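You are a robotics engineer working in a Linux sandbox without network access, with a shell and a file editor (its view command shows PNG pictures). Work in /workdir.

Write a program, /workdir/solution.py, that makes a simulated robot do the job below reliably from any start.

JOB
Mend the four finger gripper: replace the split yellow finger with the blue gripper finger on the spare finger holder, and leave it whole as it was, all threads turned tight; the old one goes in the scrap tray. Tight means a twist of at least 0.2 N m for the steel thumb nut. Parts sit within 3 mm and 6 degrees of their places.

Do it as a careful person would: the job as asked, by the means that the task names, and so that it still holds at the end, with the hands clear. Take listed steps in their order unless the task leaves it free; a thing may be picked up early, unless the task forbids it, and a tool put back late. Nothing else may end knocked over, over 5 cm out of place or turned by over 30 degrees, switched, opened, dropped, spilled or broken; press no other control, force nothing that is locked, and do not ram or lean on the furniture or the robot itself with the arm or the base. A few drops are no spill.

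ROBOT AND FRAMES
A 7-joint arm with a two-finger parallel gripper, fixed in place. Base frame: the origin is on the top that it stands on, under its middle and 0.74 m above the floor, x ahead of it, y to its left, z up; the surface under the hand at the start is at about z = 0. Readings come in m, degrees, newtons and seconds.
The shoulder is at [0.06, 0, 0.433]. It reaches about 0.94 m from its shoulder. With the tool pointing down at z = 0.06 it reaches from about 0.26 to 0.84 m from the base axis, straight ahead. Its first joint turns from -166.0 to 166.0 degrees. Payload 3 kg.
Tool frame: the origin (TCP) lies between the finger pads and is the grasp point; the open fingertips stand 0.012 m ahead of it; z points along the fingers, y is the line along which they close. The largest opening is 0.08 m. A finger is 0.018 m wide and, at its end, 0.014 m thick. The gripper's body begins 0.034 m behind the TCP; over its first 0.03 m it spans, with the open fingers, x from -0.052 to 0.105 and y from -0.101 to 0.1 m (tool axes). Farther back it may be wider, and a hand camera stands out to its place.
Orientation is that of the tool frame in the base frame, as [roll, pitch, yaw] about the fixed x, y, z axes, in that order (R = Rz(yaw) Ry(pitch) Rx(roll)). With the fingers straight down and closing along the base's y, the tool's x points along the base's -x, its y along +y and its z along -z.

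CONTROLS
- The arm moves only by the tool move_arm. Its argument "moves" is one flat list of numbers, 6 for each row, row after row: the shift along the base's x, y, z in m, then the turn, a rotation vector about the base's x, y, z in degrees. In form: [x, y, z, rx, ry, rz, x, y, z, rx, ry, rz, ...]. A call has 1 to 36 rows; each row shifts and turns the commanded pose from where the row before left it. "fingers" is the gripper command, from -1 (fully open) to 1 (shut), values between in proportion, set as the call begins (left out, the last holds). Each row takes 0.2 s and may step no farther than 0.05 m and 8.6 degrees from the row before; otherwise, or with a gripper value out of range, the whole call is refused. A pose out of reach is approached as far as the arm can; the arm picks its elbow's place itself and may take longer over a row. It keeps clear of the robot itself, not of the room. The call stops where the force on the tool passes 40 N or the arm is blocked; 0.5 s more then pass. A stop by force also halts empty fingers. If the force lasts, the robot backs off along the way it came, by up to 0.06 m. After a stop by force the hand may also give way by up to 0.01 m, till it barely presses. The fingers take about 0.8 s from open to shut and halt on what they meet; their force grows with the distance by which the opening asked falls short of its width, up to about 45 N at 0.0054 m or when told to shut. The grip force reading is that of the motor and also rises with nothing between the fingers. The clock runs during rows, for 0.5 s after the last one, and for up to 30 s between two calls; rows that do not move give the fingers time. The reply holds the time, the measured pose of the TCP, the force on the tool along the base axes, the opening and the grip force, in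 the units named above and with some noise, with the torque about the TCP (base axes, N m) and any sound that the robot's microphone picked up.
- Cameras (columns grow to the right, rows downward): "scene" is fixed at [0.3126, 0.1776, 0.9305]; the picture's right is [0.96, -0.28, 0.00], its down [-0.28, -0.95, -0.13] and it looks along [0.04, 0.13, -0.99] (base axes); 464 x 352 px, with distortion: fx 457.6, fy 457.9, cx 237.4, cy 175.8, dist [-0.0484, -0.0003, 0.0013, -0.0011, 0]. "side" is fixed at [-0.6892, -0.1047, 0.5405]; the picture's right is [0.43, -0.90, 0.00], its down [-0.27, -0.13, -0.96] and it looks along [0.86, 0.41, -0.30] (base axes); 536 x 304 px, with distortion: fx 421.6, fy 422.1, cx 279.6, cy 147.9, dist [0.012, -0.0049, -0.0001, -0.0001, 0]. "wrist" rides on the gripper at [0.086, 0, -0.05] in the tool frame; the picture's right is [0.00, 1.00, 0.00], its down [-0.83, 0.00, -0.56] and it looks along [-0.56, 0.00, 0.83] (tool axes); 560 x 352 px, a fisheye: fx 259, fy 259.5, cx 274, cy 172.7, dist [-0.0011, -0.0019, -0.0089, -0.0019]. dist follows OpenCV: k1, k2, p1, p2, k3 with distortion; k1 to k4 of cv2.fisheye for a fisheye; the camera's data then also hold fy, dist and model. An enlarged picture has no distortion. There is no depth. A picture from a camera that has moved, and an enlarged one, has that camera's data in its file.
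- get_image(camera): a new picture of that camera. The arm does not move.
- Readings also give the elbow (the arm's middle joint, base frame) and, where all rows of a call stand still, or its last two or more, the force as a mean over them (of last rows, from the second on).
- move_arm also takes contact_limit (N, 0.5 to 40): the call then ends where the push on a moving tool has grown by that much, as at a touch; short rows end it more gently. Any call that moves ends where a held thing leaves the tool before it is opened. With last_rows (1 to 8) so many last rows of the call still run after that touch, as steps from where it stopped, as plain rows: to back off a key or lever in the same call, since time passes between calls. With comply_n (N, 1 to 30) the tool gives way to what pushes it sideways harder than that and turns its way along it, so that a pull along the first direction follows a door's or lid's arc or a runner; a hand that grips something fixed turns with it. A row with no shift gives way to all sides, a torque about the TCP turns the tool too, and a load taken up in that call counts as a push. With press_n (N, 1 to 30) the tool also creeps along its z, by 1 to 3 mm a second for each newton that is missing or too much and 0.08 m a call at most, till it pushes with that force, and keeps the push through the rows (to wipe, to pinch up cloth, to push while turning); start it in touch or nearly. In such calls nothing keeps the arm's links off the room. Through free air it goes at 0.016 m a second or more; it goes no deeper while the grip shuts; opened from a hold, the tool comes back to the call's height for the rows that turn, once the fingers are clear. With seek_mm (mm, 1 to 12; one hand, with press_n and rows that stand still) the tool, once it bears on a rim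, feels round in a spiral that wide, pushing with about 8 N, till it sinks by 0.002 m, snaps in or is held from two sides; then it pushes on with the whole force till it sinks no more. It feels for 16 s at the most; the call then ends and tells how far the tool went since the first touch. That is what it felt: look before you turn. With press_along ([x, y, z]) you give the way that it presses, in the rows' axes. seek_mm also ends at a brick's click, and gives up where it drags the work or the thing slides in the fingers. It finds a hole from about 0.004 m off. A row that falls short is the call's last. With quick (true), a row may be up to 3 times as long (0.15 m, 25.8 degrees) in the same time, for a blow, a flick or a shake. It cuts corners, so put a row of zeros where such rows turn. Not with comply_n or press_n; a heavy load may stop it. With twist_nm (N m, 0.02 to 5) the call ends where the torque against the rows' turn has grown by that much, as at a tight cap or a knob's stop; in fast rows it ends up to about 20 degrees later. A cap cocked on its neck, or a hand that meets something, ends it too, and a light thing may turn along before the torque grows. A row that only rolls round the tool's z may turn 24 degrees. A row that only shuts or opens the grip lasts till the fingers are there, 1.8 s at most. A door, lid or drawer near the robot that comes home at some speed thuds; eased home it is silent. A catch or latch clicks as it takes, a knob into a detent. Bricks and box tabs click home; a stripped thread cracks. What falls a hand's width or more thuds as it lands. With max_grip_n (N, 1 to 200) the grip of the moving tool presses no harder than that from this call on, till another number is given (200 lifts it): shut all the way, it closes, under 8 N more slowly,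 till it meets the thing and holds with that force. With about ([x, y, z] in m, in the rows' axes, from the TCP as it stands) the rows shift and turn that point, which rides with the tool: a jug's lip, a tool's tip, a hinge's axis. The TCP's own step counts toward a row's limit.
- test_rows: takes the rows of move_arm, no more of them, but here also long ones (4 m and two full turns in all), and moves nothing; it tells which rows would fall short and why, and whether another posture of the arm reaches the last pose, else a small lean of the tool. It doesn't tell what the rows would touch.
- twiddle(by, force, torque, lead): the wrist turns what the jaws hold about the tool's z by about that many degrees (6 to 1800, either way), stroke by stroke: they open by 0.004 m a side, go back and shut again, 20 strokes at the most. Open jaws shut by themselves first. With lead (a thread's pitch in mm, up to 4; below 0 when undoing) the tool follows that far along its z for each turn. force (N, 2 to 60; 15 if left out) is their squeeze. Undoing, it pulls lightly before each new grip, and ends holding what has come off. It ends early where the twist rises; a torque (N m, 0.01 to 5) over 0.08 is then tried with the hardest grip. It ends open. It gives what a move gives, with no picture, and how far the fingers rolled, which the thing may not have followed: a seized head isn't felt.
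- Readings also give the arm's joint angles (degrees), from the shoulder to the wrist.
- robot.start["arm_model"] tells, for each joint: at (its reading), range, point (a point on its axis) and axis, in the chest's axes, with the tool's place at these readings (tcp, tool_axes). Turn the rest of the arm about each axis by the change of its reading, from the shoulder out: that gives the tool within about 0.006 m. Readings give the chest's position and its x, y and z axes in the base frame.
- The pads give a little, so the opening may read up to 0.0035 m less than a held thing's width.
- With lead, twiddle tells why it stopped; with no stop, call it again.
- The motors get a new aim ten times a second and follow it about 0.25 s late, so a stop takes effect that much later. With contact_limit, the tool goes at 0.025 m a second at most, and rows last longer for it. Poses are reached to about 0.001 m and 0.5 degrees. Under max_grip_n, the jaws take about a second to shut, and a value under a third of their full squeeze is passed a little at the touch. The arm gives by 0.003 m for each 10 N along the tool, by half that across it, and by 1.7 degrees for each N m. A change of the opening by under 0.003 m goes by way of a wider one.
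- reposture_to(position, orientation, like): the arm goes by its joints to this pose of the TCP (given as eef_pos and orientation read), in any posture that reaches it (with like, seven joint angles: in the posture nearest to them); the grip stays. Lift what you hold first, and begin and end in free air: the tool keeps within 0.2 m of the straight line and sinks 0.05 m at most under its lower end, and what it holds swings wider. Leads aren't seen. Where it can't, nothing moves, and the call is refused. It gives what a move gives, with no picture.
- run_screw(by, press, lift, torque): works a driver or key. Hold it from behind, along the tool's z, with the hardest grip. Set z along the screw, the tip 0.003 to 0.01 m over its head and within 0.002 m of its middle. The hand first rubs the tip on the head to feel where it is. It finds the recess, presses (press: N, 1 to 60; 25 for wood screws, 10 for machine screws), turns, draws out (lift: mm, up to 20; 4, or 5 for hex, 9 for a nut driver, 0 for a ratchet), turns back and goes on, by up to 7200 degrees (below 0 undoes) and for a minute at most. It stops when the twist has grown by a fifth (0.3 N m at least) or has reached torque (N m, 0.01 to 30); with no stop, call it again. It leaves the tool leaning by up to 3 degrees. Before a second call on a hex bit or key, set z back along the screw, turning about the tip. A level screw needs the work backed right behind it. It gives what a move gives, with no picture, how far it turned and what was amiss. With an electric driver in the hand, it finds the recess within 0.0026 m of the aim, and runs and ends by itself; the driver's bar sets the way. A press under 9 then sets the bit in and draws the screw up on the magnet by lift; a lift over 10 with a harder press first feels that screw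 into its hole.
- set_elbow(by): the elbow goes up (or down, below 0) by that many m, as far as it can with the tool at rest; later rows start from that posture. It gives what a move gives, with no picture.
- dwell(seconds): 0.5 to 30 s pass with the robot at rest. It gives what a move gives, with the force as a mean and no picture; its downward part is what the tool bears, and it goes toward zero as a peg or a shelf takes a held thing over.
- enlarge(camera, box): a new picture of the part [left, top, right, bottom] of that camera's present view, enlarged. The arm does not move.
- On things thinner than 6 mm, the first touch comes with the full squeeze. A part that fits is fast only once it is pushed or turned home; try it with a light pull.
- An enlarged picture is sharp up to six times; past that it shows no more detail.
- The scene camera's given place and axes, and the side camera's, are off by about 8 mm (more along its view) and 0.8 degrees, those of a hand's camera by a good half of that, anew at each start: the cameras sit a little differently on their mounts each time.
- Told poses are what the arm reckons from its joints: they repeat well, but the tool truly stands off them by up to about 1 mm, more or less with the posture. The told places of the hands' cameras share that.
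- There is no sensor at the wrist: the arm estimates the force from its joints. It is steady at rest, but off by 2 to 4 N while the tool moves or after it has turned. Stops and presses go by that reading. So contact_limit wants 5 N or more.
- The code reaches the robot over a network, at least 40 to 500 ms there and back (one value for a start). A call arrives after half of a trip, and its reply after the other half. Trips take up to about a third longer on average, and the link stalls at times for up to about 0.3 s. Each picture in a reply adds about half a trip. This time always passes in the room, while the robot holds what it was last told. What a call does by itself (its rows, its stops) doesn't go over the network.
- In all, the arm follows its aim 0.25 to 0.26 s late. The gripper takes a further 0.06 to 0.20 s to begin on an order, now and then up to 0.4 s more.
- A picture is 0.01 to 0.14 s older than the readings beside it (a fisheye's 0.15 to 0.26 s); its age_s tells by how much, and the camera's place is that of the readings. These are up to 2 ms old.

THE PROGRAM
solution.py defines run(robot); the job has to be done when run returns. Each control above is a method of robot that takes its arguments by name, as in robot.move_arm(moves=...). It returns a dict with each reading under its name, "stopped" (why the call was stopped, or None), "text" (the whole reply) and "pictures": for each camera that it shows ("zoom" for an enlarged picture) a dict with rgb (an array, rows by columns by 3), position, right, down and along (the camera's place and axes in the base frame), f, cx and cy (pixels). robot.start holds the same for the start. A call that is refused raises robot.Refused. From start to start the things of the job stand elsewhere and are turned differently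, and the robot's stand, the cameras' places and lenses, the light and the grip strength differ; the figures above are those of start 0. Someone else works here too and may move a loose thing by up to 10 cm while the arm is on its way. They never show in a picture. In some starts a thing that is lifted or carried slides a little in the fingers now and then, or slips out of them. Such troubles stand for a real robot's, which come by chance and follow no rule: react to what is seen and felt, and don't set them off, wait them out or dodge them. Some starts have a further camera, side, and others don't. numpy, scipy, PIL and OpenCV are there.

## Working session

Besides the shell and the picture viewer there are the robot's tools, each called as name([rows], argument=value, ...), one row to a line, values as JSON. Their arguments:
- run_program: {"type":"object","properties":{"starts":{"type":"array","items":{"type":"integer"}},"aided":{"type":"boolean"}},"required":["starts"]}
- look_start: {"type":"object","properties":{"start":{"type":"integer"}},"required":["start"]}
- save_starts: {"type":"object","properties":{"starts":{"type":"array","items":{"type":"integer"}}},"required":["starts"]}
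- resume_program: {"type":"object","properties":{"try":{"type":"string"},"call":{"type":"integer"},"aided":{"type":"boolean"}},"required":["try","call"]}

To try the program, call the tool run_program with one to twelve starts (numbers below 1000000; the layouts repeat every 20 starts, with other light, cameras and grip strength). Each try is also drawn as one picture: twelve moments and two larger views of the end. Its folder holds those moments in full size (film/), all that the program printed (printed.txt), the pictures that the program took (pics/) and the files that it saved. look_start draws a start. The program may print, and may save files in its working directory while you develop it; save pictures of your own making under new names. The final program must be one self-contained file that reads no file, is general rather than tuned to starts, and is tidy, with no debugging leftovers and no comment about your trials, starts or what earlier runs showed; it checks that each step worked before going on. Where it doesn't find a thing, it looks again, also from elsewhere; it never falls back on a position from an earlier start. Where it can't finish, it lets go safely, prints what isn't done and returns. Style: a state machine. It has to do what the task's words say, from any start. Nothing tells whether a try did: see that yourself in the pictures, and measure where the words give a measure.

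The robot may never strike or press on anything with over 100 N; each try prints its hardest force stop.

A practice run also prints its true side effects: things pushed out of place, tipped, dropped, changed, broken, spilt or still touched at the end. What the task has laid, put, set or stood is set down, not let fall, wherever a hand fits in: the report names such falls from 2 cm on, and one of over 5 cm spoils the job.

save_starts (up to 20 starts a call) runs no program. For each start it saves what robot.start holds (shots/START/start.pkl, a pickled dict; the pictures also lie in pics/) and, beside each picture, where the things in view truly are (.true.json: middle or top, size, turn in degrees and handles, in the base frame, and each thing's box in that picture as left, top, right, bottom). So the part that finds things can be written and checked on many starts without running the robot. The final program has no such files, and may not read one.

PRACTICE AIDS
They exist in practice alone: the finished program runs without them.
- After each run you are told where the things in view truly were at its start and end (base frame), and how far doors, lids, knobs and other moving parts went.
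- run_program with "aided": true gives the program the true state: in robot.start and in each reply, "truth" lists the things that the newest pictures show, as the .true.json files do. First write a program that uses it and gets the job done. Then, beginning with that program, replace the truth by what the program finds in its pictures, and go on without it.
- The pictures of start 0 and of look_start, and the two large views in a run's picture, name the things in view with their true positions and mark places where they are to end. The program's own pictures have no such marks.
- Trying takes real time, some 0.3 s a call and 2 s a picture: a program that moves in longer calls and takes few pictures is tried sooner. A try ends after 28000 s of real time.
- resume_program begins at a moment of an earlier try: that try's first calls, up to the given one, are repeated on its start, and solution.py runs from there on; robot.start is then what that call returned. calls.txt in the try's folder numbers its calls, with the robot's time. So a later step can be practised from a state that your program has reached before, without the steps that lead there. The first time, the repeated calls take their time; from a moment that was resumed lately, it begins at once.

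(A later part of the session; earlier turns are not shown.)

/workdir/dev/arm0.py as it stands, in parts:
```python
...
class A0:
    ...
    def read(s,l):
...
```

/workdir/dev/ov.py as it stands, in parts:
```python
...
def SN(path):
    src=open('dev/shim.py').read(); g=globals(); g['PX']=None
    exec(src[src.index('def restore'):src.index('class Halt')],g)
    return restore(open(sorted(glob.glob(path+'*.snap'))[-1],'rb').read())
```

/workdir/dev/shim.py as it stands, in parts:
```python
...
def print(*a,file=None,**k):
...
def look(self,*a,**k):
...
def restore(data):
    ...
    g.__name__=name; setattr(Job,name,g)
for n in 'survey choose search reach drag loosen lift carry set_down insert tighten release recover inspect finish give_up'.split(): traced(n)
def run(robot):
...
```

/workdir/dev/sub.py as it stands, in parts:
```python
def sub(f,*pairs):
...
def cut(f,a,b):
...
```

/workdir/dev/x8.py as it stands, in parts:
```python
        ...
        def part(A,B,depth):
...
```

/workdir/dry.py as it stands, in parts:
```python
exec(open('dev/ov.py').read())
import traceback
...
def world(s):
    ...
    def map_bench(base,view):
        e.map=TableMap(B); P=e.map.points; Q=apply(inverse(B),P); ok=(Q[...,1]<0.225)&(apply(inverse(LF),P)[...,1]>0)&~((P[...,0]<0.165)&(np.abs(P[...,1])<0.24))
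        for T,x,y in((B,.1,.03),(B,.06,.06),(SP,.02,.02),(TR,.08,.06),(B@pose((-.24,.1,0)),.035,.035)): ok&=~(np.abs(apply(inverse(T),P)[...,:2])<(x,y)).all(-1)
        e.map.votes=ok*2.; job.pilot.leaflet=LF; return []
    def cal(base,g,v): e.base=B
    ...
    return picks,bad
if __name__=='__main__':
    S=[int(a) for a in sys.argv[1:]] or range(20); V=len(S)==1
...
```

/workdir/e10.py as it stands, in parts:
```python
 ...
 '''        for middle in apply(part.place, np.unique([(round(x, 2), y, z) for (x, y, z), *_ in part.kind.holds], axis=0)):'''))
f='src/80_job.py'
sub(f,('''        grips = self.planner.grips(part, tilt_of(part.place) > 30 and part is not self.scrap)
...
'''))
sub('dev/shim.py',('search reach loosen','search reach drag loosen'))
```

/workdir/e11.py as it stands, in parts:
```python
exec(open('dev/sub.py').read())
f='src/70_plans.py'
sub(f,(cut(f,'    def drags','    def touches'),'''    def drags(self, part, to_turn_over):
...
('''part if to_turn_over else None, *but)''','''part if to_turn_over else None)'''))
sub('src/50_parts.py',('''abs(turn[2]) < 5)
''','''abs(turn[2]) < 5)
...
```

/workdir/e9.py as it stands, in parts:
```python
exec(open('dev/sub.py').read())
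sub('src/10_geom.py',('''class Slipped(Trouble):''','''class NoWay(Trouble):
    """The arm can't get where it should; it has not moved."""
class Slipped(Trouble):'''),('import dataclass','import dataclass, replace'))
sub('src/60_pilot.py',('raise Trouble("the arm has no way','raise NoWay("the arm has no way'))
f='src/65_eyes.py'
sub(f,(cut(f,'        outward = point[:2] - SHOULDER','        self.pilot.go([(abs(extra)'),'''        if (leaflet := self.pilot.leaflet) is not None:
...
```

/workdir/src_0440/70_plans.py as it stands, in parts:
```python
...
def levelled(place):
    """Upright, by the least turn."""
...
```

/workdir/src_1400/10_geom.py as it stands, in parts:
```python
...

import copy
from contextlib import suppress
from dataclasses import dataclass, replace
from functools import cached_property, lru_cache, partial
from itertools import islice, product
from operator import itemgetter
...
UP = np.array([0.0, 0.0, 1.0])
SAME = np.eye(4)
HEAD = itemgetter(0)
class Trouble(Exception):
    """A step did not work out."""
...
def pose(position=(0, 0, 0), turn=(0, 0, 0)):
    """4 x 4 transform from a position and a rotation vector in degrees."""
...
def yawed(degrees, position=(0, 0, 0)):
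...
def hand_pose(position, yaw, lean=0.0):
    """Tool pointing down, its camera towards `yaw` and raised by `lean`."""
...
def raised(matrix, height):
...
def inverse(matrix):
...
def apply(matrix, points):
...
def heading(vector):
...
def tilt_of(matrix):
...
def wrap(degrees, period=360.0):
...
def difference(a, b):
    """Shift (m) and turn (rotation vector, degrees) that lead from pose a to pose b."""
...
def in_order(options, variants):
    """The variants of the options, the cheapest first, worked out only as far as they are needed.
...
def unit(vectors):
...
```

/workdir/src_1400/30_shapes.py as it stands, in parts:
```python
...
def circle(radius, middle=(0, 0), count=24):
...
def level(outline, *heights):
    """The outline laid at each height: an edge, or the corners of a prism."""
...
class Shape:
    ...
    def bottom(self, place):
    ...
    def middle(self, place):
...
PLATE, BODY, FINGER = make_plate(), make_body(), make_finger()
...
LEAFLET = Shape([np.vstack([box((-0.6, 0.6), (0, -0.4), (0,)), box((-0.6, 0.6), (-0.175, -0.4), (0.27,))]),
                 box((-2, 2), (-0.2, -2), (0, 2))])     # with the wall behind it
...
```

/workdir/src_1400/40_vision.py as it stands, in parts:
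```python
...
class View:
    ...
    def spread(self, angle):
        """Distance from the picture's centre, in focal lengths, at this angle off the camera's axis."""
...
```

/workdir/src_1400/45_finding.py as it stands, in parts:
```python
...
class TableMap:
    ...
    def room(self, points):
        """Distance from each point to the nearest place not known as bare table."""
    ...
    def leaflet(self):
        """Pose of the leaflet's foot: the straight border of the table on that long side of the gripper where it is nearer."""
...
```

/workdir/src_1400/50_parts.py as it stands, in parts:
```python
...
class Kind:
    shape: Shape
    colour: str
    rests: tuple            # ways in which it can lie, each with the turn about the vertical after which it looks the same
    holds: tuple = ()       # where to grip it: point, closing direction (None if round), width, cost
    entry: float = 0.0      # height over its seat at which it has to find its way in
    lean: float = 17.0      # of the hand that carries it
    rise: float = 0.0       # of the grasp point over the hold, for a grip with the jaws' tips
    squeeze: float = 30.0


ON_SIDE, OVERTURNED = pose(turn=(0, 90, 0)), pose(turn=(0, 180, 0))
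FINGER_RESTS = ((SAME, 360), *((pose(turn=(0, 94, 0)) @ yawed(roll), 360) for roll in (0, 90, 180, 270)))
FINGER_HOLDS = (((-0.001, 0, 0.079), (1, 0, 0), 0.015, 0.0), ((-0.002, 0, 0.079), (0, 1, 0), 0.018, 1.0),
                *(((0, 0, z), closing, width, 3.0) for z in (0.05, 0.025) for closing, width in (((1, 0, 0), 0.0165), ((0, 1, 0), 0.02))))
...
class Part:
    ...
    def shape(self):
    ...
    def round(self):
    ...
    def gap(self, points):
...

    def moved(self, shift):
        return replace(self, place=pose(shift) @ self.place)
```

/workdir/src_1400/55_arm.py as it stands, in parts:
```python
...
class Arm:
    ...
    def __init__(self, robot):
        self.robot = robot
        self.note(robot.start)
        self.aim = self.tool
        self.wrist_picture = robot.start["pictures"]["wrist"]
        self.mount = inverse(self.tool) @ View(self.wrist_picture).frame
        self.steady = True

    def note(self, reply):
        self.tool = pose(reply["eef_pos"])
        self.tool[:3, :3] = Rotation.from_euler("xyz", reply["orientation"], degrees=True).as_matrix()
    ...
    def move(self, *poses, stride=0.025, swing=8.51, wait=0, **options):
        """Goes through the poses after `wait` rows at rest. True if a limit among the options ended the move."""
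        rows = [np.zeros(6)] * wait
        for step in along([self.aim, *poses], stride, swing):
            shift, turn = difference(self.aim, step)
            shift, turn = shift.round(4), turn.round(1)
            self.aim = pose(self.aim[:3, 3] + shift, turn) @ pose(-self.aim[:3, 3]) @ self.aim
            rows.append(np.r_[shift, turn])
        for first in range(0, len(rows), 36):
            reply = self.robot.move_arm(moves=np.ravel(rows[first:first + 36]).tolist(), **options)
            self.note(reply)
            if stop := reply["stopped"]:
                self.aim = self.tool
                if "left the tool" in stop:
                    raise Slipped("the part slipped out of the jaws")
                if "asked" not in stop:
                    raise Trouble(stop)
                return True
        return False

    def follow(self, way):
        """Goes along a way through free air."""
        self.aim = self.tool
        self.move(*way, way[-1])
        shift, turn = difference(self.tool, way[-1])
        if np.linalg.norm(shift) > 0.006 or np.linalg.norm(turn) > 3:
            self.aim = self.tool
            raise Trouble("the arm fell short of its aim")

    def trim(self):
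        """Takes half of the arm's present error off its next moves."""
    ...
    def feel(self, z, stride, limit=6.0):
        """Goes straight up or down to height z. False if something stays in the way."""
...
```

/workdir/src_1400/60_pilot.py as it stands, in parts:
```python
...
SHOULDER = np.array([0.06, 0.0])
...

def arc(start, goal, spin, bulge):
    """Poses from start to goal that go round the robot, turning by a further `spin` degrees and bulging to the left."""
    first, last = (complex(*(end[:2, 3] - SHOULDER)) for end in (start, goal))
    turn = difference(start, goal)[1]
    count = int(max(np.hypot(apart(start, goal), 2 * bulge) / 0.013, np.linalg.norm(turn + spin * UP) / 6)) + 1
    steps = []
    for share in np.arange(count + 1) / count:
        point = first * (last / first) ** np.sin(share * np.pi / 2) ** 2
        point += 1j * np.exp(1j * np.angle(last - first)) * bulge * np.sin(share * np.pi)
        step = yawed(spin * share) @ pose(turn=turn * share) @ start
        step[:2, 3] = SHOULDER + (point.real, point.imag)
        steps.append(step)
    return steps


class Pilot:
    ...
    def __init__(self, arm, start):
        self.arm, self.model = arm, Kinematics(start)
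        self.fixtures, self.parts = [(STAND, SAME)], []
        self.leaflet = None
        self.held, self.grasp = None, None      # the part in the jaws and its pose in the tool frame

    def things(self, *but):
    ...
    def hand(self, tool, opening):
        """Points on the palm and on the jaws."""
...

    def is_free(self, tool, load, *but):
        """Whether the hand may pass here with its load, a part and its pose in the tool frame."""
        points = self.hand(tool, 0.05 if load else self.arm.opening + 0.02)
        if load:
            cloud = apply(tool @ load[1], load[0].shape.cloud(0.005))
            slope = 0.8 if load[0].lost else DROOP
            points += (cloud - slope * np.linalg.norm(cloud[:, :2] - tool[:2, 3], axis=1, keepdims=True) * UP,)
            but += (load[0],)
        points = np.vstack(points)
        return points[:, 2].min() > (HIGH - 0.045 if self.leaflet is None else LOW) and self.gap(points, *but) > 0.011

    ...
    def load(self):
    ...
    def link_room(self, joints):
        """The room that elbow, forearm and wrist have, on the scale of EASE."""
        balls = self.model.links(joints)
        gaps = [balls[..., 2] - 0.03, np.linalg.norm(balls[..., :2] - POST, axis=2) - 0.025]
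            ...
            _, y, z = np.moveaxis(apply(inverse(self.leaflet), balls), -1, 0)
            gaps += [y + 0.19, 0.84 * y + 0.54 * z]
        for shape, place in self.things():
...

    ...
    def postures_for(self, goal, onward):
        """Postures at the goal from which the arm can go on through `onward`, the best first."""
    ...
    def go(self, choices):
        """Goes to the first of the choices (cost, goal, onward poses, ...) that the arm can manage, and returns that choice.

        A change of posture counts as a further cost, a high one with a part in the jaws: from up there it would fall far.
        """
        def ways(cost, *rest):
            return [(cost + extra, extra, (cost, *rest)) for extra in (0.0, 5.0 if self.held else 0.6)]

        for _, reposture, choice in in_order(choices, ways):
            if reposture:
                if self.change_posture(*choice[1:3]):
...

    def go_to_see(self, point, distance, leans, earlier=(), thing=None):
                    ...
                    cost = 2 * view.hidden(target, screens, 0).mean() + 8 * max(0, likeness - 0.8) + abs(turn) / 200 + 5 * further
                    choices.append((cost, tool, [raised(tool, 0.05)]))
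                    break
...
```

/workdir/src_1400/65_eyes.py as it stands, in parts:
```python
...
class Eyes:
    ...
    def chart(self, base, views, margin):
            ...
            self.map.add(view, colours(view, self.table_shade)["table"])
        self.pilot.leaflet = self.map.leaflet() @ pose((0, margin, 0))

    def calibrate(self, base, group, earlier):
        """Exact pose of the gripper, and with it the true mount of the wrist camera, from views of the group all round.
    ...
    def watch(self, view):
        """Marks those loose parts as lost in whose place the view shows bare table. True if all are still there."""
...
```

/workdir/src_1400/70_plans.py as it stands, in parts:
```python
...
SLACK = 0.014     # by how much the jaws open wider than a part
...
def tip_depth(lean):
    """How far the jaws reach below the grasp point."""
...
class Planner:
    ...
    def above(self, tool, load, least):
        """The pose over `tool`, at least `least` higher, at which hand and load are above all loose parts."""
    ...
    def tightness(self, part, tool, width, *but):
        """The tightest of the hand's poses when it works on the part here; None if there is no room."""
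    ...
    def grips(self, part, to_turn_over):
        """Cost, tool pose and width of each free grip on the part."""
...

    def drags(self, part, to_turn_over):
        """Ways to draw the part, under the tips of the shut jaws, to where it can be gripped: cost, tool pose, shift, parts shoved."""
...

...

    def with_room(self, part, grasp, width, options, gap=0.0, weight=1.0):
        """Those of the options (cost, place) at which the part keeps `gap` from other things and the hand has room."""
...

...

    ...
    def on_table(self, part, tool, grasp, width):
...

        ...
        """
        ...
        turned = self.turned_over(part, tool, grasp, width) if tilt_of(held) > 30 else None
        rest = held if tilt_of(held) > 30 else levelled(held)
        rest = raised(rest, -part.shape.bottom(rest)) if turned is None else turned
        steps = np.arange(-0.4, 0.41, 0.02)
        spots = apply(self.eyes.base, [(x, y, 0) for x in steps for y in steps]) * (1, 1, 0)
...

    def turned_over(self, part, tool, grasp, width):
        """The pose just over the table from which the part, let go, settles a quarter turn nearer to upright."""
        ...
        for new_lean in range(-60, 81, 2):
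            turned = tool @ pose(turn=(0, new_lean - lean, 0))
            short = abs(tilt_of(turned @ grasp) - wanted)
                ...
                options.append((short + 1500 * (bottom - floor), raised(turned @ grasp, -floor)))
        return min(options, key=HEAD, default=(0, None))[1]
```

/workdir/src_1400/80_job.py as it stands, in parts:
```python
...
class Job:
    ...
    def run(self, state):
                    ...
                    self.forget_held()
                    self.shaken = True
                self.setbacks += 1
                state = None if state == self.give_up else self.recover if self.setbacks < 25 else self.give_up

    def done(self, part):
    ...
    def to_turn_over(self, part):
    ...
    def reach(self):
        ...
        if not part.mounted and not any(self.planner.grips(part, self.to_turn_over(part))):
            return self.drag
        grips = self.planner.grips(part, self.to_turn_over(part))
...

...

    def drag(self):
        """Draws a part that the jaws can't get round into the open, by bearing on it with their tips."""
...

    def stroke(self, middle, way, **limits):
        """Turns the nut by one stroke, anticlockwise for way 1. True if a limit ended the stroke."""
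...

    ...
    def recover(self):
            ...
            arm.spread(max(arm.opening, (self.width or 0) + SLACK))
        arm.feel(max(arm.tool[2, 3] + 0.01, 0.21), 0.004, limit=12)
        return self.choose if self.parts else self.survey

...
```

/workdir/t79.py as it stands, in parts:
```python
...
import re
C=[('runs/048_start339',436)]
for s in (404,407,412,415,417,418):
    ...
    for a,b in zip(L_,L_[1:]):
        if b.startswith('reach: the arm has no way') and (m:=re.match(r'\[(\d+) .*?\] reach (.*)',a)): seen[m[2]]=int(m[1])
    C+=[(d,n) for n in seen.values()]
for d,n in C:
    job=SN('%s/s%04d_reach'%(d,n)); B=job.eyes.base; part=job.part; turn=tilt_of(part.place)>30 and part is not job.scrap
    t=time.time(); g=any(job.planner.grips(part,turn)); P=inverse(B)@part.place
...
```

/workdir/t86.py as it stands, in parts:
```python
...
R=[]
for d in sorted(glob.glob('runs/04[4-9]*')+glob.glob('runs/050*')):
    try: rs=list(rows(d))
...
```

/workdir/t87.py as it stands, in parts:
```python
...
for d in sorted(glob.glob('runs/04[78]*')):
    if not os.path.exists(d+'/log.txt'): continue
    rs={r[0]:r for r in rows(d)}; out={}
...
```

```bash
cd /workdir; cat > t88.py <<'E'
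exec(open('dry.py').read().split("if __name__")[0]); V=True
import re,os
C=[('runs/048_start339',436)]
for d in sorted(glob.glob('runs/049*')+glob.glob('runs/050*')):
    if not os.path.exists(d+'/log.txt'): continue
    L_=open(d+'/log.txt').read().split('\n'); seen={}
    for a,b in zip(L_,L_[1:]):
        if (b.startswith('reach: the arm has no way') or '] drag ' in b) and (m:=re.match(r'\[(\d+) .*?\] reach (.*)',a)): seen.setdefault(m[2],int(m[1]))
    C+=[(d,n) for n in seen.values()]
json.dump(C,open('nooks.json','w'))
ims=[]
for d,n in C:
    job=SN('%s/s%04d_reach'%(d,n)); B=job.eyes.base; part=job.part; P=inverse(B)@part.place
    print(d[5:],n,part.name,part.shape.middle(P).round(3),'axis',P[:3,2].round(2),'mounted',part.mounted)
    im=np.full((300,400,3),255,np.uint8); px=lambda p:np.round(np.c_[200+p[:,0]*900,150-p[:,1]*900]).astype(np.int32)
    for sh,pl in job.pilot.things()+[(LEAFLET,job.pilot.leaflet)]:
        for c in sh.corners[:1 if sh is LEAFLET else 9]:
            q=apply(inverse(B)@pl,c); cv2.polylines(im,[cv2.convexHull(px(q))],True,(0,0,255) if pl is part.place else (0,0,0) if q[:,2].max()>0.04 else (150,150,150),1,cv2.LINE_AA)
    cv2.putText(im,'%s %d z%.0f'%(d[-3:],n,1000*part.shape.middle(P)[2]),(5,15),0,0.5,(200,0,0)); cv2.rectangle(im,(0,0),(399,299),(0,0,0)); ims.append(im)
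while len(ims)%4: ims.append(ims[0]*0)
cv2.imwrite('v/nooks.png',np.vstack([np.hstack(ims[i:i+4]) for i in range(0,len(ims),4)]))
E
python3 t88.py
```

```text
048_start339 436 split yellow finger [0.072 0.044 0.012] axis [ 0.62 -0.78 -0.04] mounted False
049_start404 656 spare blue finger [-0.065  0.081  0.011] axis [-0.83 -0.56 -0.05] mounted False
049_start407 591 split yellow finger [0.018 0.094 0.013] axis [-0.88  0.47 -0.04] mounted False
049_start412 55 far thumb nut [0.068 0.    0.098] axis [0. 0. 1.] mounted True
049_start412 607 split yellow finger [0.009 0.077 0.01 ] axis [ 0.84  0.53 -0.09] mounted False
049_start415 1383 near spacer [-0.077 -0.033  0.01 ] axis [-0.34  0.94 -0.01] mounted False
049_start417 730 spare blue finger [-0.133  0.201  0.01 ] axis [-0.47  0.88 -0.08] mounted False
049_start418 497 split yellow finger [0.071 0.053 0.011] axis [ 0.97 -0.23 -0.08] mounted False
050_start420 193 spare blue finger [-0.076 -0.031  0.014] axis [-0.86 -0.5  -0.14] mounted False
050_start421 230 far spacer [-0.105  0.047  0.006] axis [0.01 0.   1.  ] mounted False
050_start421 665 far thumb nut [0.156 0.002 0.013] axis [-0.02 -1.    0.  ] mounted False
050_start425 125 spare blue finger [-0.1   -0.075  0.011] axis [-0.68  0.73 -0.05] mounted False
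050_start426 108 spare blue finger [-0.059 -0.044  0.011] axis [-0.73  0.68 -0.06] mounted False
050_start428 170 spare blue finger [ 0.1   -0.123  0.011] axis [ 1.   -0.02 -0.05] mounted False
050_start431 89 spare blue finger [0.007 0.081 0.011] axis [ 1.   -0.03 -0.08] mounted False
050_start434 463 far thumb nut [ 0.069 -0.049  0.013] axis [1. 0. 0.] mounted False
050_start436 164 far thumb nut [ 0.016 -0.104  0.009] axis [-0.   -0.01  1.  ] mounted False
050_start436 242 far spacer [-0.117 -0.003  0.005] axis [ 0.   -0.01  1.  ] mounted False
050_start437 331 far thumb nut [-0.024 -0.076  0.009] axis [0.01 0.   1.  ] mounted False
050_start437 447 far spacer [0.063 0.064 0.011] axis [-0.36  0.93  0.01] mounted False
```

View /workdir/v/nooks.png

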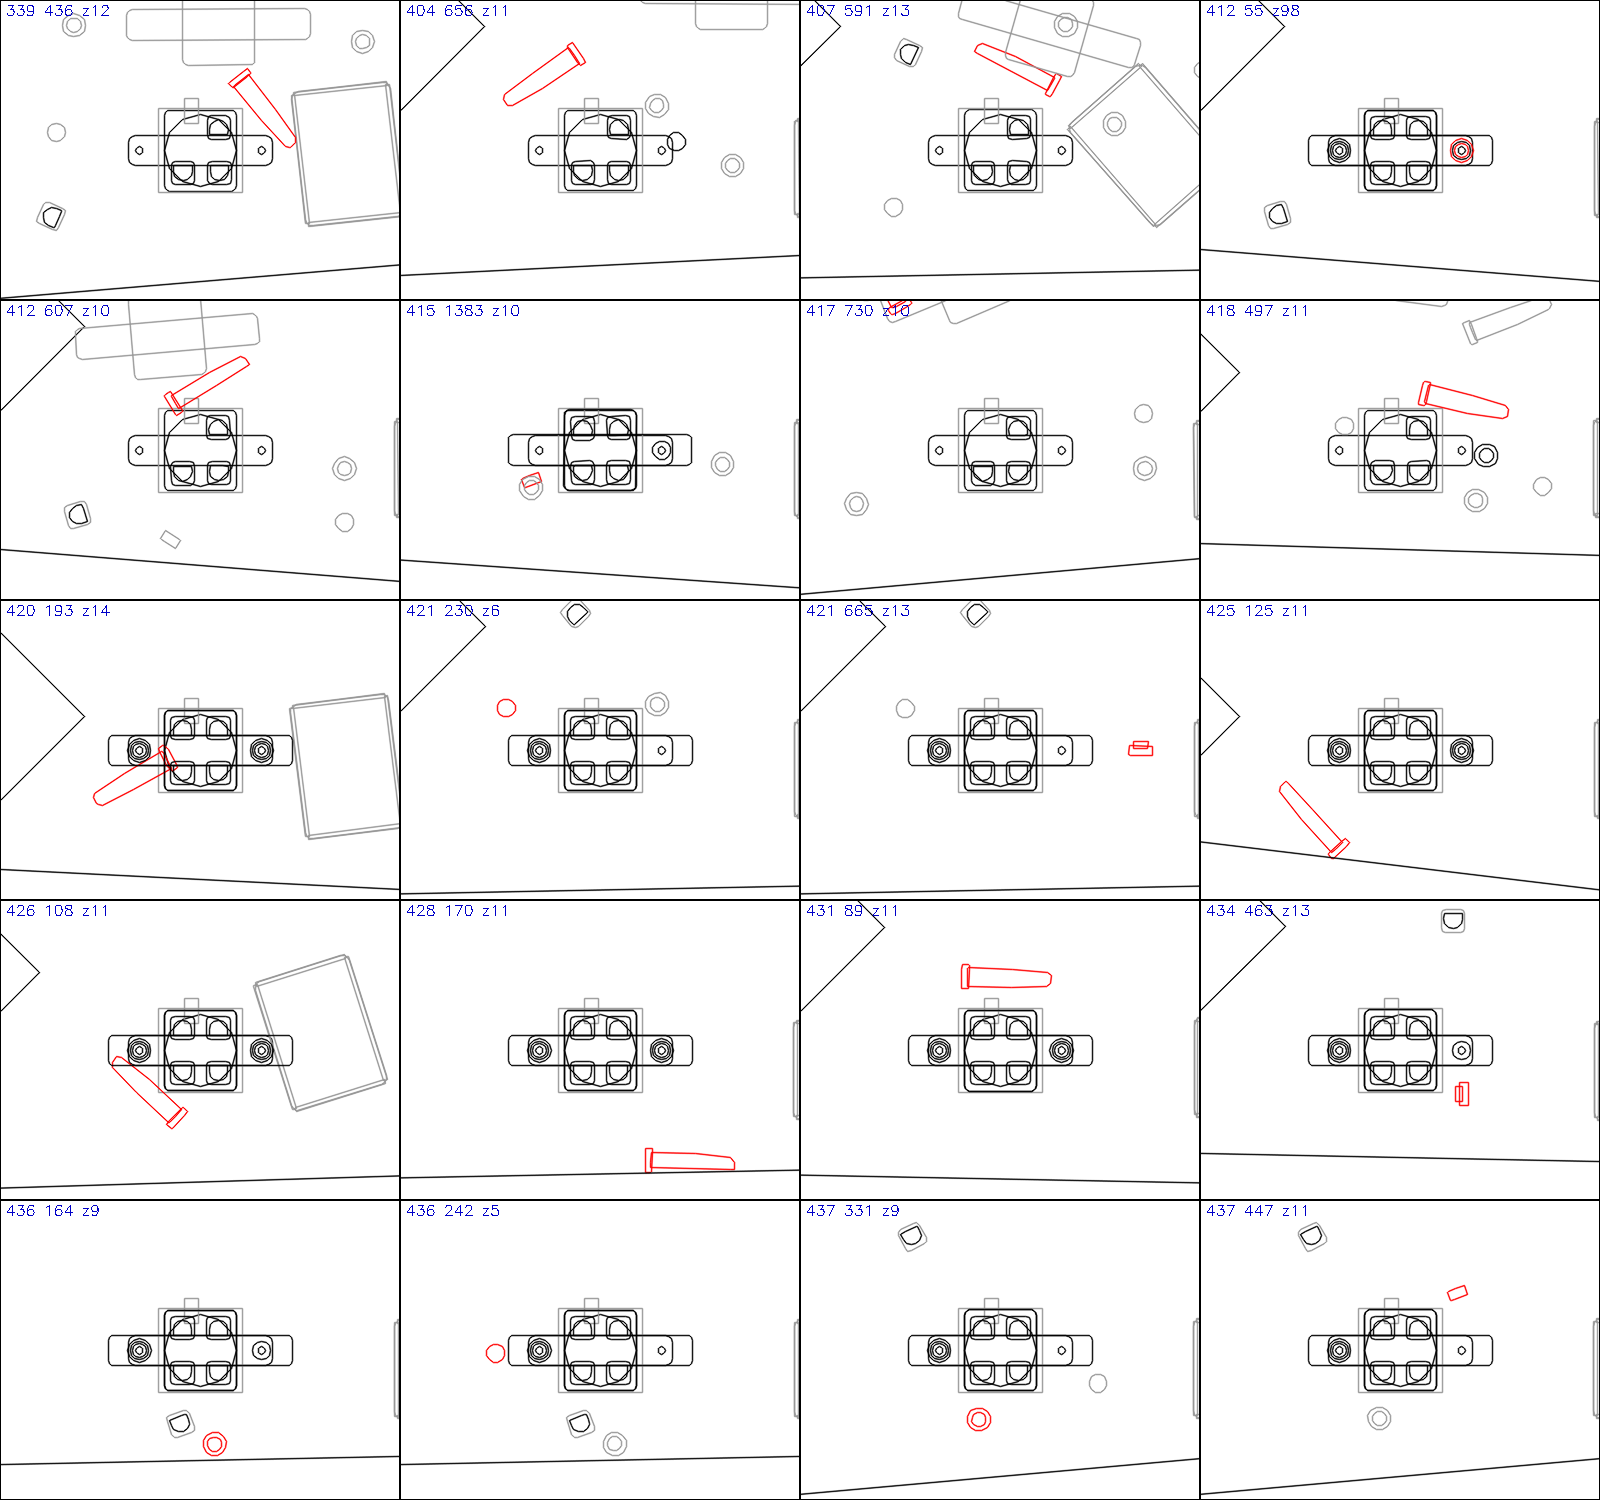

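```bash
cd /workdir; cat > p1.py <<'E'
exec(open('dev/sub.py').read())
sub('src/55_arm.py',
("""        self.steady = True

    def note""","""        self.steady = True
        self.wary = False       # the hand has met something and may not be clear of it yet

    def note"""),
("""                if "asked" not in stop:
                    raise Trouble(stop)""","""                if "asked" not in stop:
                    self.wary = True
                    raise Trouble(stop)"""),
('''        """Goes along a way through free air."""
        self.aim = self.tool
        self.move(*way, way[-1])
''','''        """Goes along a way through free air; if wary, slowly and ready to stop."""
        start = self.aim = self.tool
        self.move(*way, way[-1], **({"contact_limit": 15, "swing": 3} if self.wary else {}))
'''),
("""            raise Trouble("the arm fell short of its aim")
""","""            raise Trouble("the arm fell short of its aim")
        self.wary &= np.linalg.norm(difference(start, self.tool)[0]) < 0.05
"""))
sub('src/60_pilot.py',
("""        self.leaflet = None
        self.held, self.grasp = None, None      # the part in the jaws and its pose in the tool frame
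""","""        self.leaflet = self.wall = None
        self.held, self.grasp = None, None      # the part in the jaws and its pose in the tool frame
        self.goal, self.balked = SAME, []       # the latest goal, and those that led to a setback
"""),
("gaps += [y + 0.19, 0.84 * y + 0.54 * z]","gaps += [0.84 * y + 0.54 * z, apply(inverse(self.wall), balls)[..., 1] - 0.045]"),
("""        A change of posture counts as a further cost, a high one with a part in the jaws: from up there it would fall far.
        \"\"\"
        def ways(cost, *rest):
            return [(cost + extra, extra, (cost, *rest)) for extra in (0.0, 5.0 if self.held else 0.6)]

        for _, reposture, choice in in_order(choices, ways):
""","""        Each earlier setback near a goal counts as a further cost. So does a change of posture,
        a high one with a part in the jaws: from up there it would fall far.
        \"\"\"
        def ways(cost, goal, *rest):
            doubt = sum(2.0 for shift, turn in (difference(goal, other) for other in self.balked)
                        if np.linalg.norm(shift) < 0.03 and np.linalg.norm(turn) < 12)
            return [(cost + doubt + extra, extra, (cost, goal, *rest)) for extra in (0.0, 5.0 if self.held else 0.6)]

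        for _, reposture, choice in in_order(choices, ways):
            self.goal = choice[1]
"""),
("""                    choices.append((cost, tool, [raised(tool, 0.05)]))""","""                    choices.append((cost + folding(tool), tool, [raised(tool, 0.05)]))"""),
('''def arc(start''','''def folding(tool):
    """Cost of a pose that has the wrist so near the shoulder that the arm gets in its own way."""
    return 30 * max(0, 0.29 - np.linalg.norm(apply(tool, (0, 0, -0.21)) - (*SHOULDER, 0.433)))


def arc(start'''))
sub('src/65_eyes.py',
("""        self.pilot.leaflet = self.map.leaflet() @ pose((0, margin, 0))
""","""        self.pilot.leaflet = self.map.leaflet() @ pose((0, margin, 0))
        self.pilot.wall = base @ yawed(0 if base[:3, 1] @ self.pilot.leaflet[:3, 1] > 0 else 180) @ pose((0, -0.375, 0))
"""))
sub('src/70_plans.py',
("""        rest = held if tilt_of(held) > 30 else levelled(held)
        rest = raised(rest, -part.shape.bottom(rest)) if turned is None else turned
""","""        rest = self.lowered(part, held if tilt_of(held) > 30 else levelled(held), grasp, width) if turned is None else turned
"""),
(cut('src/70_plans.py',"            turned = tool @ pose(turn=(0, new_lean","        return min(options, key=HEAD, default=(0, None))[1]"),
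"""            place = self.lowered(part, tool @ pose(turn=(0, new_lean - lean, 0)) @ grasp, grasp, width)
            short, fall = abs(tilt_of(place) - wanted), part.shape.bottom(place)
            if short < (3 if part.shape is FINGER else 20 if wanted == 0 else 14) and fall < 0.007:
                options.append((short + 1500 * fall, place))
"""),
('''    def turned_over(self''','''    def lowered(self, part, place, grasp, width):
        """The held part's pose, taken as near to the table as it and the hand can go."""
        palm, tips = self.pilot.hand(place @ inverse(grasp), width + SLACK)
        return raised(place, -min(part.shape.bottom(place), palm[:, 2].min() - 0.0035, tips[:, 2].min() - 0.001))

    def turned_over(self'''))
sub('src/80_job.py',
("""                    self.shaken = True
""","""                    self.shaken = True
                elif not isinstance(trouble, NoWay):
                    self.pilot.balked.append(self.pilot.goal)
"""),
("""        arm.feel(max(arm.tool[2, 3] + 0.01, 0.21), 0.004, limit=12)
""","""        arm.wary = not arm.feel(max(arm.tool[2, 3] + 0.01, 0.21), 0.004, limit=12) or arm.wary
"""))
sub('dry.py',("job.pilot.leaflet=LF;","job.pilot.leaflet=LF; job.pilot.wall=B@pose((0,-0.375,0));"))
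sub('dev/ov.py',("    return restore(open(sorted(glob.glob(path+'*.snap'))[-1],'rb').read())","""    j=restore(open(sorted(glob.glob(path+'*.snap'))[-1],'rb').read()); p=j.pilot
    if not hasattr(p,'wall'): p.wall=j.eyes.base@pose((0,-0.375,0)); p.goal,p.balked=SAME,[]; j.arm.wary=False
    return j"""))
E
python3 p1.py; python3 t85.py; sed -n 120,157p src/45_finding.py
```

```text
[119.1  36.6 -47.1 136.3  59.2  30.3  77.8] [-0.0013  0.0973  0.1379]
2
9.080060240432195 [-0.0035  0.0684  0.0164] -90.0 52.00000000000008 4
    14.924234122492399 3 [48, 47, 39] True 2
    15.117422155814403 3 [50, 50, 40] True 2
    15.194477049434006 3 [51, 49, 39] True 2
    17.9242341224924 1 [51] True 2
13.017560240432195 [-0.0035  0.0684  0.0164] -97.50000000000001 52.000000000000064 4
    18.731425960812366 3 [40, 38, 32] True 2
    18.8617341224924 3 [40, 40, 32] True 2
    19.054922155814403 3 [40, 40, 32] True 2
    21.731425960812366 1 [42] True 2
[   8.9   30.8   38.2  125.   -48.4   23.  -151.3] [0.2386 0.0958 0.2091] 94.92947724551553 False
60
class TableMap:
    """Where bare table has been seen around the gripper, in the gripper's frame."""

    CELL, HALF = 0.005, 120

    def __init__(self, base):
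        self.base = base
        steps = np.arange(-self.HALF, self.HALF + 1) * self.CELL
        self.points = apply(base, np.dstack([*np.meshgrid(steps, steps), np.zeros((len(steps),) * 2)]))
        self.votes = np.zeros(self.points.shape[:2])

    def add(self, view, table):
        pixels = view.project(self.points)
        self.votes += sample(table.astype(np.float32), pixels) * view.shows(pixels)

    def block(self, point):
        self.votes[np.linalg.norm(self.points[..., :2] - point[:2], axis=2) < 0.025] = -3

    def bare(self):
        bare = ndimage.binary_opening(ndimage.binary_closing(self.votes > 0.8), iterations=2)
        patches = ndimage.label(bare)[0]
        near = patches[self.HALF - 30:self.HALF + 30, self.HALF - 30:self.HALF + 30]
        return patches == np.bincount(near[near > 0], minlength=2).argmax()

    def top(self, view):
        """Mask of the table's top in the view, with the small things on it but without its very edge."""
        beyond = ndimage.distance_transform_edt(~np.pad(self.bare(), 20)) > 16
        inner = (ndimage.distance_transform_edt(~beyond) > 19)[20:-20, 20:-20].astype(np.uint8)
        outlines = cv2.findContours(inner, cv2.RETR_EXTERNAL, cv2.CHAIN_APPROX_NONE)[0]
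        outlines = [view.project(self.points[cells[:, 0, 1], cells[:, 0, 0]]).astype(np.int32) for cells in outlines]
        return cv2.fillPoly(np.zeros(view.size[::-1], np.uint8), outlines, 1) > 0

    def room(self, points):
        """Distance from each point to the nearest place not known as bare table."""
        distance = ndimage.distance_transform_edt(np.pad(self.bare()[1:-1, 1:-1], 1)) * self.CELL
        cells = np.clip(np.rint(apply(inverse(self.base), points)[..., :2] / self.CELL).astype(int) + self.HALF, 0, 2 * self.HALF)
        return distance[cells[..., 1], cells[..., 0]]
```

```bash
cd /workdir; cat > p2.py <<'E'
exec(open('dev/sub.py').read())
sub('src/70_plans.py',
("levelled(held), grasp, width) if turned is None else turned","levelled(held), grasp, width, -0.002) if turned is None else turned"),
("0)) @ grasp, grasp, width)\n","0)) @ grasp, grasp, width, 0.001)\n"),
('''    def lowered(self, part, place, grasp, width):
        """The held part's pose, taken as near to the table as it and the hand can go."""''','''    def lowered(self, part, place, grasp, width, margin):
        """The held part's pose, taken down until it, the palm or, but for the margin, the jaws meet the table."""'''),
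("tips[:, 2].min() - 0.001))","tips[:, 2].min() - margin))"),
(cut('src/70_plans.py',"    def drags(self","    def with_room"),
'''    def pushes(self, part):
        """Ways to push the part towards the open with the shut jaws: cost, the tool's pose beside the part, and its shift."""
        pilot, options = self.pilot, []
        cloud = apply(raised(part.place, 0.002 - min(0, part.shape.bottom(part.place))), part.shape.cloud(0.005))
        low = [other for other in pilot.parts if not other.lost and apply(other.place, other.shape.vertices)[:, 2].max() < 0.02]
        tall = np.vstack([apply(place, shape.cloud(0.01)) for shape, place in pilot.things(*low, part, self.tray)])
        for middle in apply(part.place, part.kind.pushed_at):
            near = cloud[np.linalg.norm(cloud[:, :2] - middle[:2], axis=1) < 0.015]
            for way, length in product(level(circle(1.0, count=24), 0), (0.03, 0.05, 0.08)):
                slant, end = abs(way @ part.place[:3, 2]) * (not part.round), middle + length * way
                gain = min(0.11, self.openness(end, tall)) - self.openness(middle, tall)
                swept = np.vstack([near + share * length * way for share in np.linspace(0, 1, 9)])
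                if gain > 0.012 and not 0.8 < slant < 0.96 and self.eyes.map.room(end[None])[0] > 0.02:
                    if pilot.gap(swept, part, *low) > min(0, pilot.gap(near, part, *low)) - 0.001:
                        shoved = sum(other.gap(swept) < 0 for other in low if other is not part)
                        options.append((40 * (0.08 - gain) + 5 * length + slant + 1.5 * shoved, middle * (1, 1, 0), length * way))
        return in_order(sorted(options, key=HEAD), partial(self.pushers, part))

    def openness(self, point, tall):
        """Level distance from the point to the leaflet and to the nearest of the tall points."""
        return min(np.linalg.norm(tall[:, :2] - point[:2], axis=1).min(), apply(inverse(self.pilot.leaflet), point)[1] + 0.04)

    def pushers(self, part, cost, middle, shift):
        """The best of the hand's poses, low behind the part, that have room for this push."""
        pilot, way, found = self.pilot, unit(shift), 0
        usual = heading(SHOULDER - middle[:2])
        for awkward, yaw, lean in sorted((abs(wrap(yaw - usual)) / 120 + abs(lean) / 30, yaw, lean)
                                         for yaw, lean in product(range(0, 360, 15), (0, 20, -20, 35, -35, 48))):
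            last = hand_pose(middle + shift - 0.015 * way + (0.0025 + tip_depth(lean)) * UP, yaw, lean)
            last[:2, 3] -= 0.012 * last[:2, 2]
            if last[:3, 2] @ way < -0.6 or not pilot.fits(last, part):
                continue
            line = [pose(-back * way) @ last for back in np.arange(0.005, np.linalg.norm(shift) + 0.08, 0.005)]
            clear = takewhile(lambda tool: pilot.fits(tool, part), line)
            first = next((tool for tool in clear if (tool[:3, 3] - middle) @ way < 0 and pilot.tightness(tool, 0) is not None), None)
            if first is not None:
                yield cost + awkward + folding(raised(first, 0.1)), first, last[:3, 3] - first[:3, 3]
                if (found := found + 1) == 3:
                    return

'''))
sub('src/60_pilot.py',
('''    def is_free(self''','''    def fits(self, tool, *but):
        """Whether there is room for the shut hand at this pose."""
        palm, tips = self.hand(tool, 0)
        return palm[:, 2].min() > 0.002 and self.gap(np.vstack([palm, tips]), *but) > 0.002

    def is_free(self'''))
sub('src/50_parts.py',
('''
    def moved(self, shift):
        return replace(self, place=pose(shift) @ self.place)
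''',''),
("    squeeze: float = 30.0\n","    squeeze: float = 30.0\n\n    @property\n    def pushed_at(self):\n        return np.unique([(round(x, 2), y, z) for (x, y, z), *_ in self.holds], axis=0)\n"))
sub('src/10_geom.py',("import copy\n",""),("import dataclass, replace","import dataclass"),("import islice, product","import islice, product, takewhile"))
sub('src/80_job.py',("return self.drag","return self.push"),
(cut('src/80_job.py',"    def drag(self)","    def stroke"),
'''    def push(self):
        """Pushes a part that the jaws can't get round towards the open, and comes back the same way."""
        part, arm, planner = self.part, self.arm, self.planner
        *_, tool, shift = self.pilot.go((cost, planner.above(tool, None, 0.05), [tool, pose(shift) @ tool], tool, shift)
                                        for cost, tool, shift in islice(planner.pushes(part), 30))
        arm.spread(0)
        if not self.eyes.watch(arm.look()):
            return self.choose
        part.lost = True
        arm.follow([raised(tool, 0.04)])
        if not arm.feel(tool[2, 3], 0.003):
            raise Trouble(f"the jaws met something on their way behind the {part.name}")
        arm.move(pose(shift) @ tool, stride=0.004, contact_limit=10)
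        part.place = pose(0.7 * (arm.tool - tool)[:3, 3]) @ part.place
        arm.move(tool, stride=0.005, contact_limit=15)
        arm.feel(tool[2, 3] + 0.05, 0.004, limit=12)
        self.shaken = True
        return self.recover

'''))
sub('dev/shim.py',("reach drag loosen","reach push loosen"))
E
python3 p2.py; cat > t89.py <<'E'
exec(open('dry.py').read().split("if __name__")[0]); V=True
C=json.load(open('nooks.json')); k=int(sys.argv[1]); out={}
for d,n in C[k::2]:
    job=SN('%s/s%04d_reach'%(d,n)); B=job.eyes.base; part=job.part; t=time.time()
    if part.mounted or any(job.planner.grips(part,job.to_turn_over(part))): print(d[5:],n,'grippable'); continue
    got=[]; cnt=0
    for c,tool,shift in islice(job.planner.pushes(part),30):
        cnt+=1
        if len(job.pilot.postures_for(job.planner.above(tool,None,0.05),[tool,pose(shift)@tool])): got=[c,tool,shift]; break
    if got:
        T=inverse(B)@tool; print(d[5:],n,part.name,cnt,'%.1f'%c,T[:3,3].round(3),'yaw %.0f lean %.0f'%(heading(T[:3,0]),np.degrees(np.arcsin(T[2,0]))),'shift',(B[:3,:3].T@shift).round(3),'%.0fs'%(time.time()-t),flush=True); out[d,n]=got
    else: print(d[5:],n,part.name,cnt,'NONE %.0fs'%(time.time()-t),flush=True)
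pickle.dump(out,open('push%d.pkl'%k,'wb'))
E
export OMP_NUM_THREADS=1 OPENBLAS_NUM_THREADS=1; timeout 560 python3 t89.py 0 > o1.txt 2>&1 & timeout 560 python3 t89.py 1 > o2.txt 2>&1; wait; cat o1.txt o2.txt
```

```text
048_start339 436 split yellow finger 0 NONE 15s
049_start407 591 split yellow finger 0 NONE 19s
049_start412 607 split yellow finger 0 NONE 23s
049_start417 730 spare blue finger 0 NONE 0s
050_start420 193 spare blue finger 0 NONE 11s
050_start421 665 far thumb nut 1 2.1 [0.142 0.029 0.017] yaw 165 lean 20 shift [ 0.05  -0.087  0.   ] 5s
050_start426 108 spare blue finger 0 NONE 26s
050_start431 89 spare blue finger 1 3.6 [0.062 0.054 0.017] yaw -150 lean 48 shift [-0.05   0.087  0.   ] 45s
050_start436 164 far thumb nut 0 NONE 4s
050_start437 331 far thumb nut 0 NONE 10s
049_start404 656 spare blue finger 1 4.6 [-0.007  0.081  0.017] yaw -120 lean 35 shift [-0.048  0.027  0.   ] 17s
049_start412 55 grippable
049_start415 1383 near spacer 0 NONE 9s
049_start418 497 split yellow finger 0 NONE 25s
050_start421 230 far spacer 0 NONE 7s
050_start425 125 spare blue finger 0 NONE 5s
050_start428 170 spare blue finger 0 NONE 8s
050_start434 463 far thumb nut 0 NONE 7s
050_start436 242 far spacer 0 NONE 17s
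050_start437 447 far spacer 1 2.4 [0.078 0.042 0.018] yaw -165 lean 48 shift [-0.024  0.087  0.   ] 20s
```

```bash
cd /workdir; grep -n "def push" src/*.py; cat > t90.py <<'E'
exec(open('dry.py').read().split("if __name__")[0]); V=True
C=json.load(open('nooks.json')); k=int(sys.argv[1])
# where can the shut tips come straight down at all, near the part?
ims=[]
for d,n in C[k::2]:
    job=SN('%s/s%04d_reach'%(d,n)); B=job.eyes.base; part=job.part; p=job.pilot
    if part.mounted: continue
    im=np.full((300,400,3),255,np.uint8); px=lambda q:np.round(np.c_[200+q[:,0]*900,150-q[:,1]*900]).astype(np.int32)
    for sh,pl in p.things()+[(LEAFLET,p.leaflet)]:
        for c in sh.corners[:1 if sh is LEAFLET else 9]:
            q=apply(inverse(B)@pl,c); cv2.polylines(im,[cv2.convexHull(px(q))],True,(0,0,255) if pl is part.place else (0,0,0) if q[:,2].max()>0.04 else (150,150,150),1,cv2.LINE_AA)
    cloud=apply(part.place,part.shape.cloud(0.005))[:,:2]; mid=part.shape.middle(part.place)
    for dx,dy in product(np.arange(-0.08,0.081,0.01),repeat=2):
        s=np.r_[mid[:2]+(dx,dy),0]; g=np.linalg.norm(cloud-s[:2],axis=1).min()
        if not 0.011<g<0.03: continue
        ok=False
        for yaw,lean in product(range(0,360,15),(48,-20,20,-35)):
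            T=hand_pose(s+(0.0025+tip_depth(lean))*UP,yaw,lean); T[:2,3]-=0.012*T[:2,2]
            if p.fits(T) and p.tightness(T,0) is not None: ok=True; break
        cv2.circle(im,tuple(int(x) for x in px(apply(inverse(B),s[None]))[0]),2,(0,170,0) if ok else (200,200,255),-1)
    cv2.putText(im,'%s %d'%(d[-3:],n),(5,15),0,0.5,(200,0,0)); cv2.rectangle(im,(0,0),(399,299),(0,0,0)); ims.append(im)
pickle.dump(ims,open('tips%d.pkl'%k,'wb'))
E
export OMP_NUM_THREADS=1 OPENBLAS_NUM_THREADS=1; timeout 560 python3 t90.py 0 > o1.txt 2>&1 & timeout 560 python3 t90.py 1 > o2.txt 2>&1; wait; cat o1.txt o2.txt; python3 -c "
import pickle,numpy as np,cv2
ims=sum((pickle.load(open('tips%d.pkl'%k,'rb')) for k in (0,1)),[])
while len(ims)%4: ims.append(ims[0]*0)
cv2.imwrite('v/nooks.png',np.vstack([np.hstack(ims[i:i+4]) for i in range(0,len(ims),4)]))"
```

```text
src/50_parts.py:17:    def pushed_at(self):
src/70_plans.py:86:    def pushes(self, part):
src/70_plans.py:108:    def pushers(self, part, cost, middle, shift):
src/80_job.py:186:    def push(self):
```

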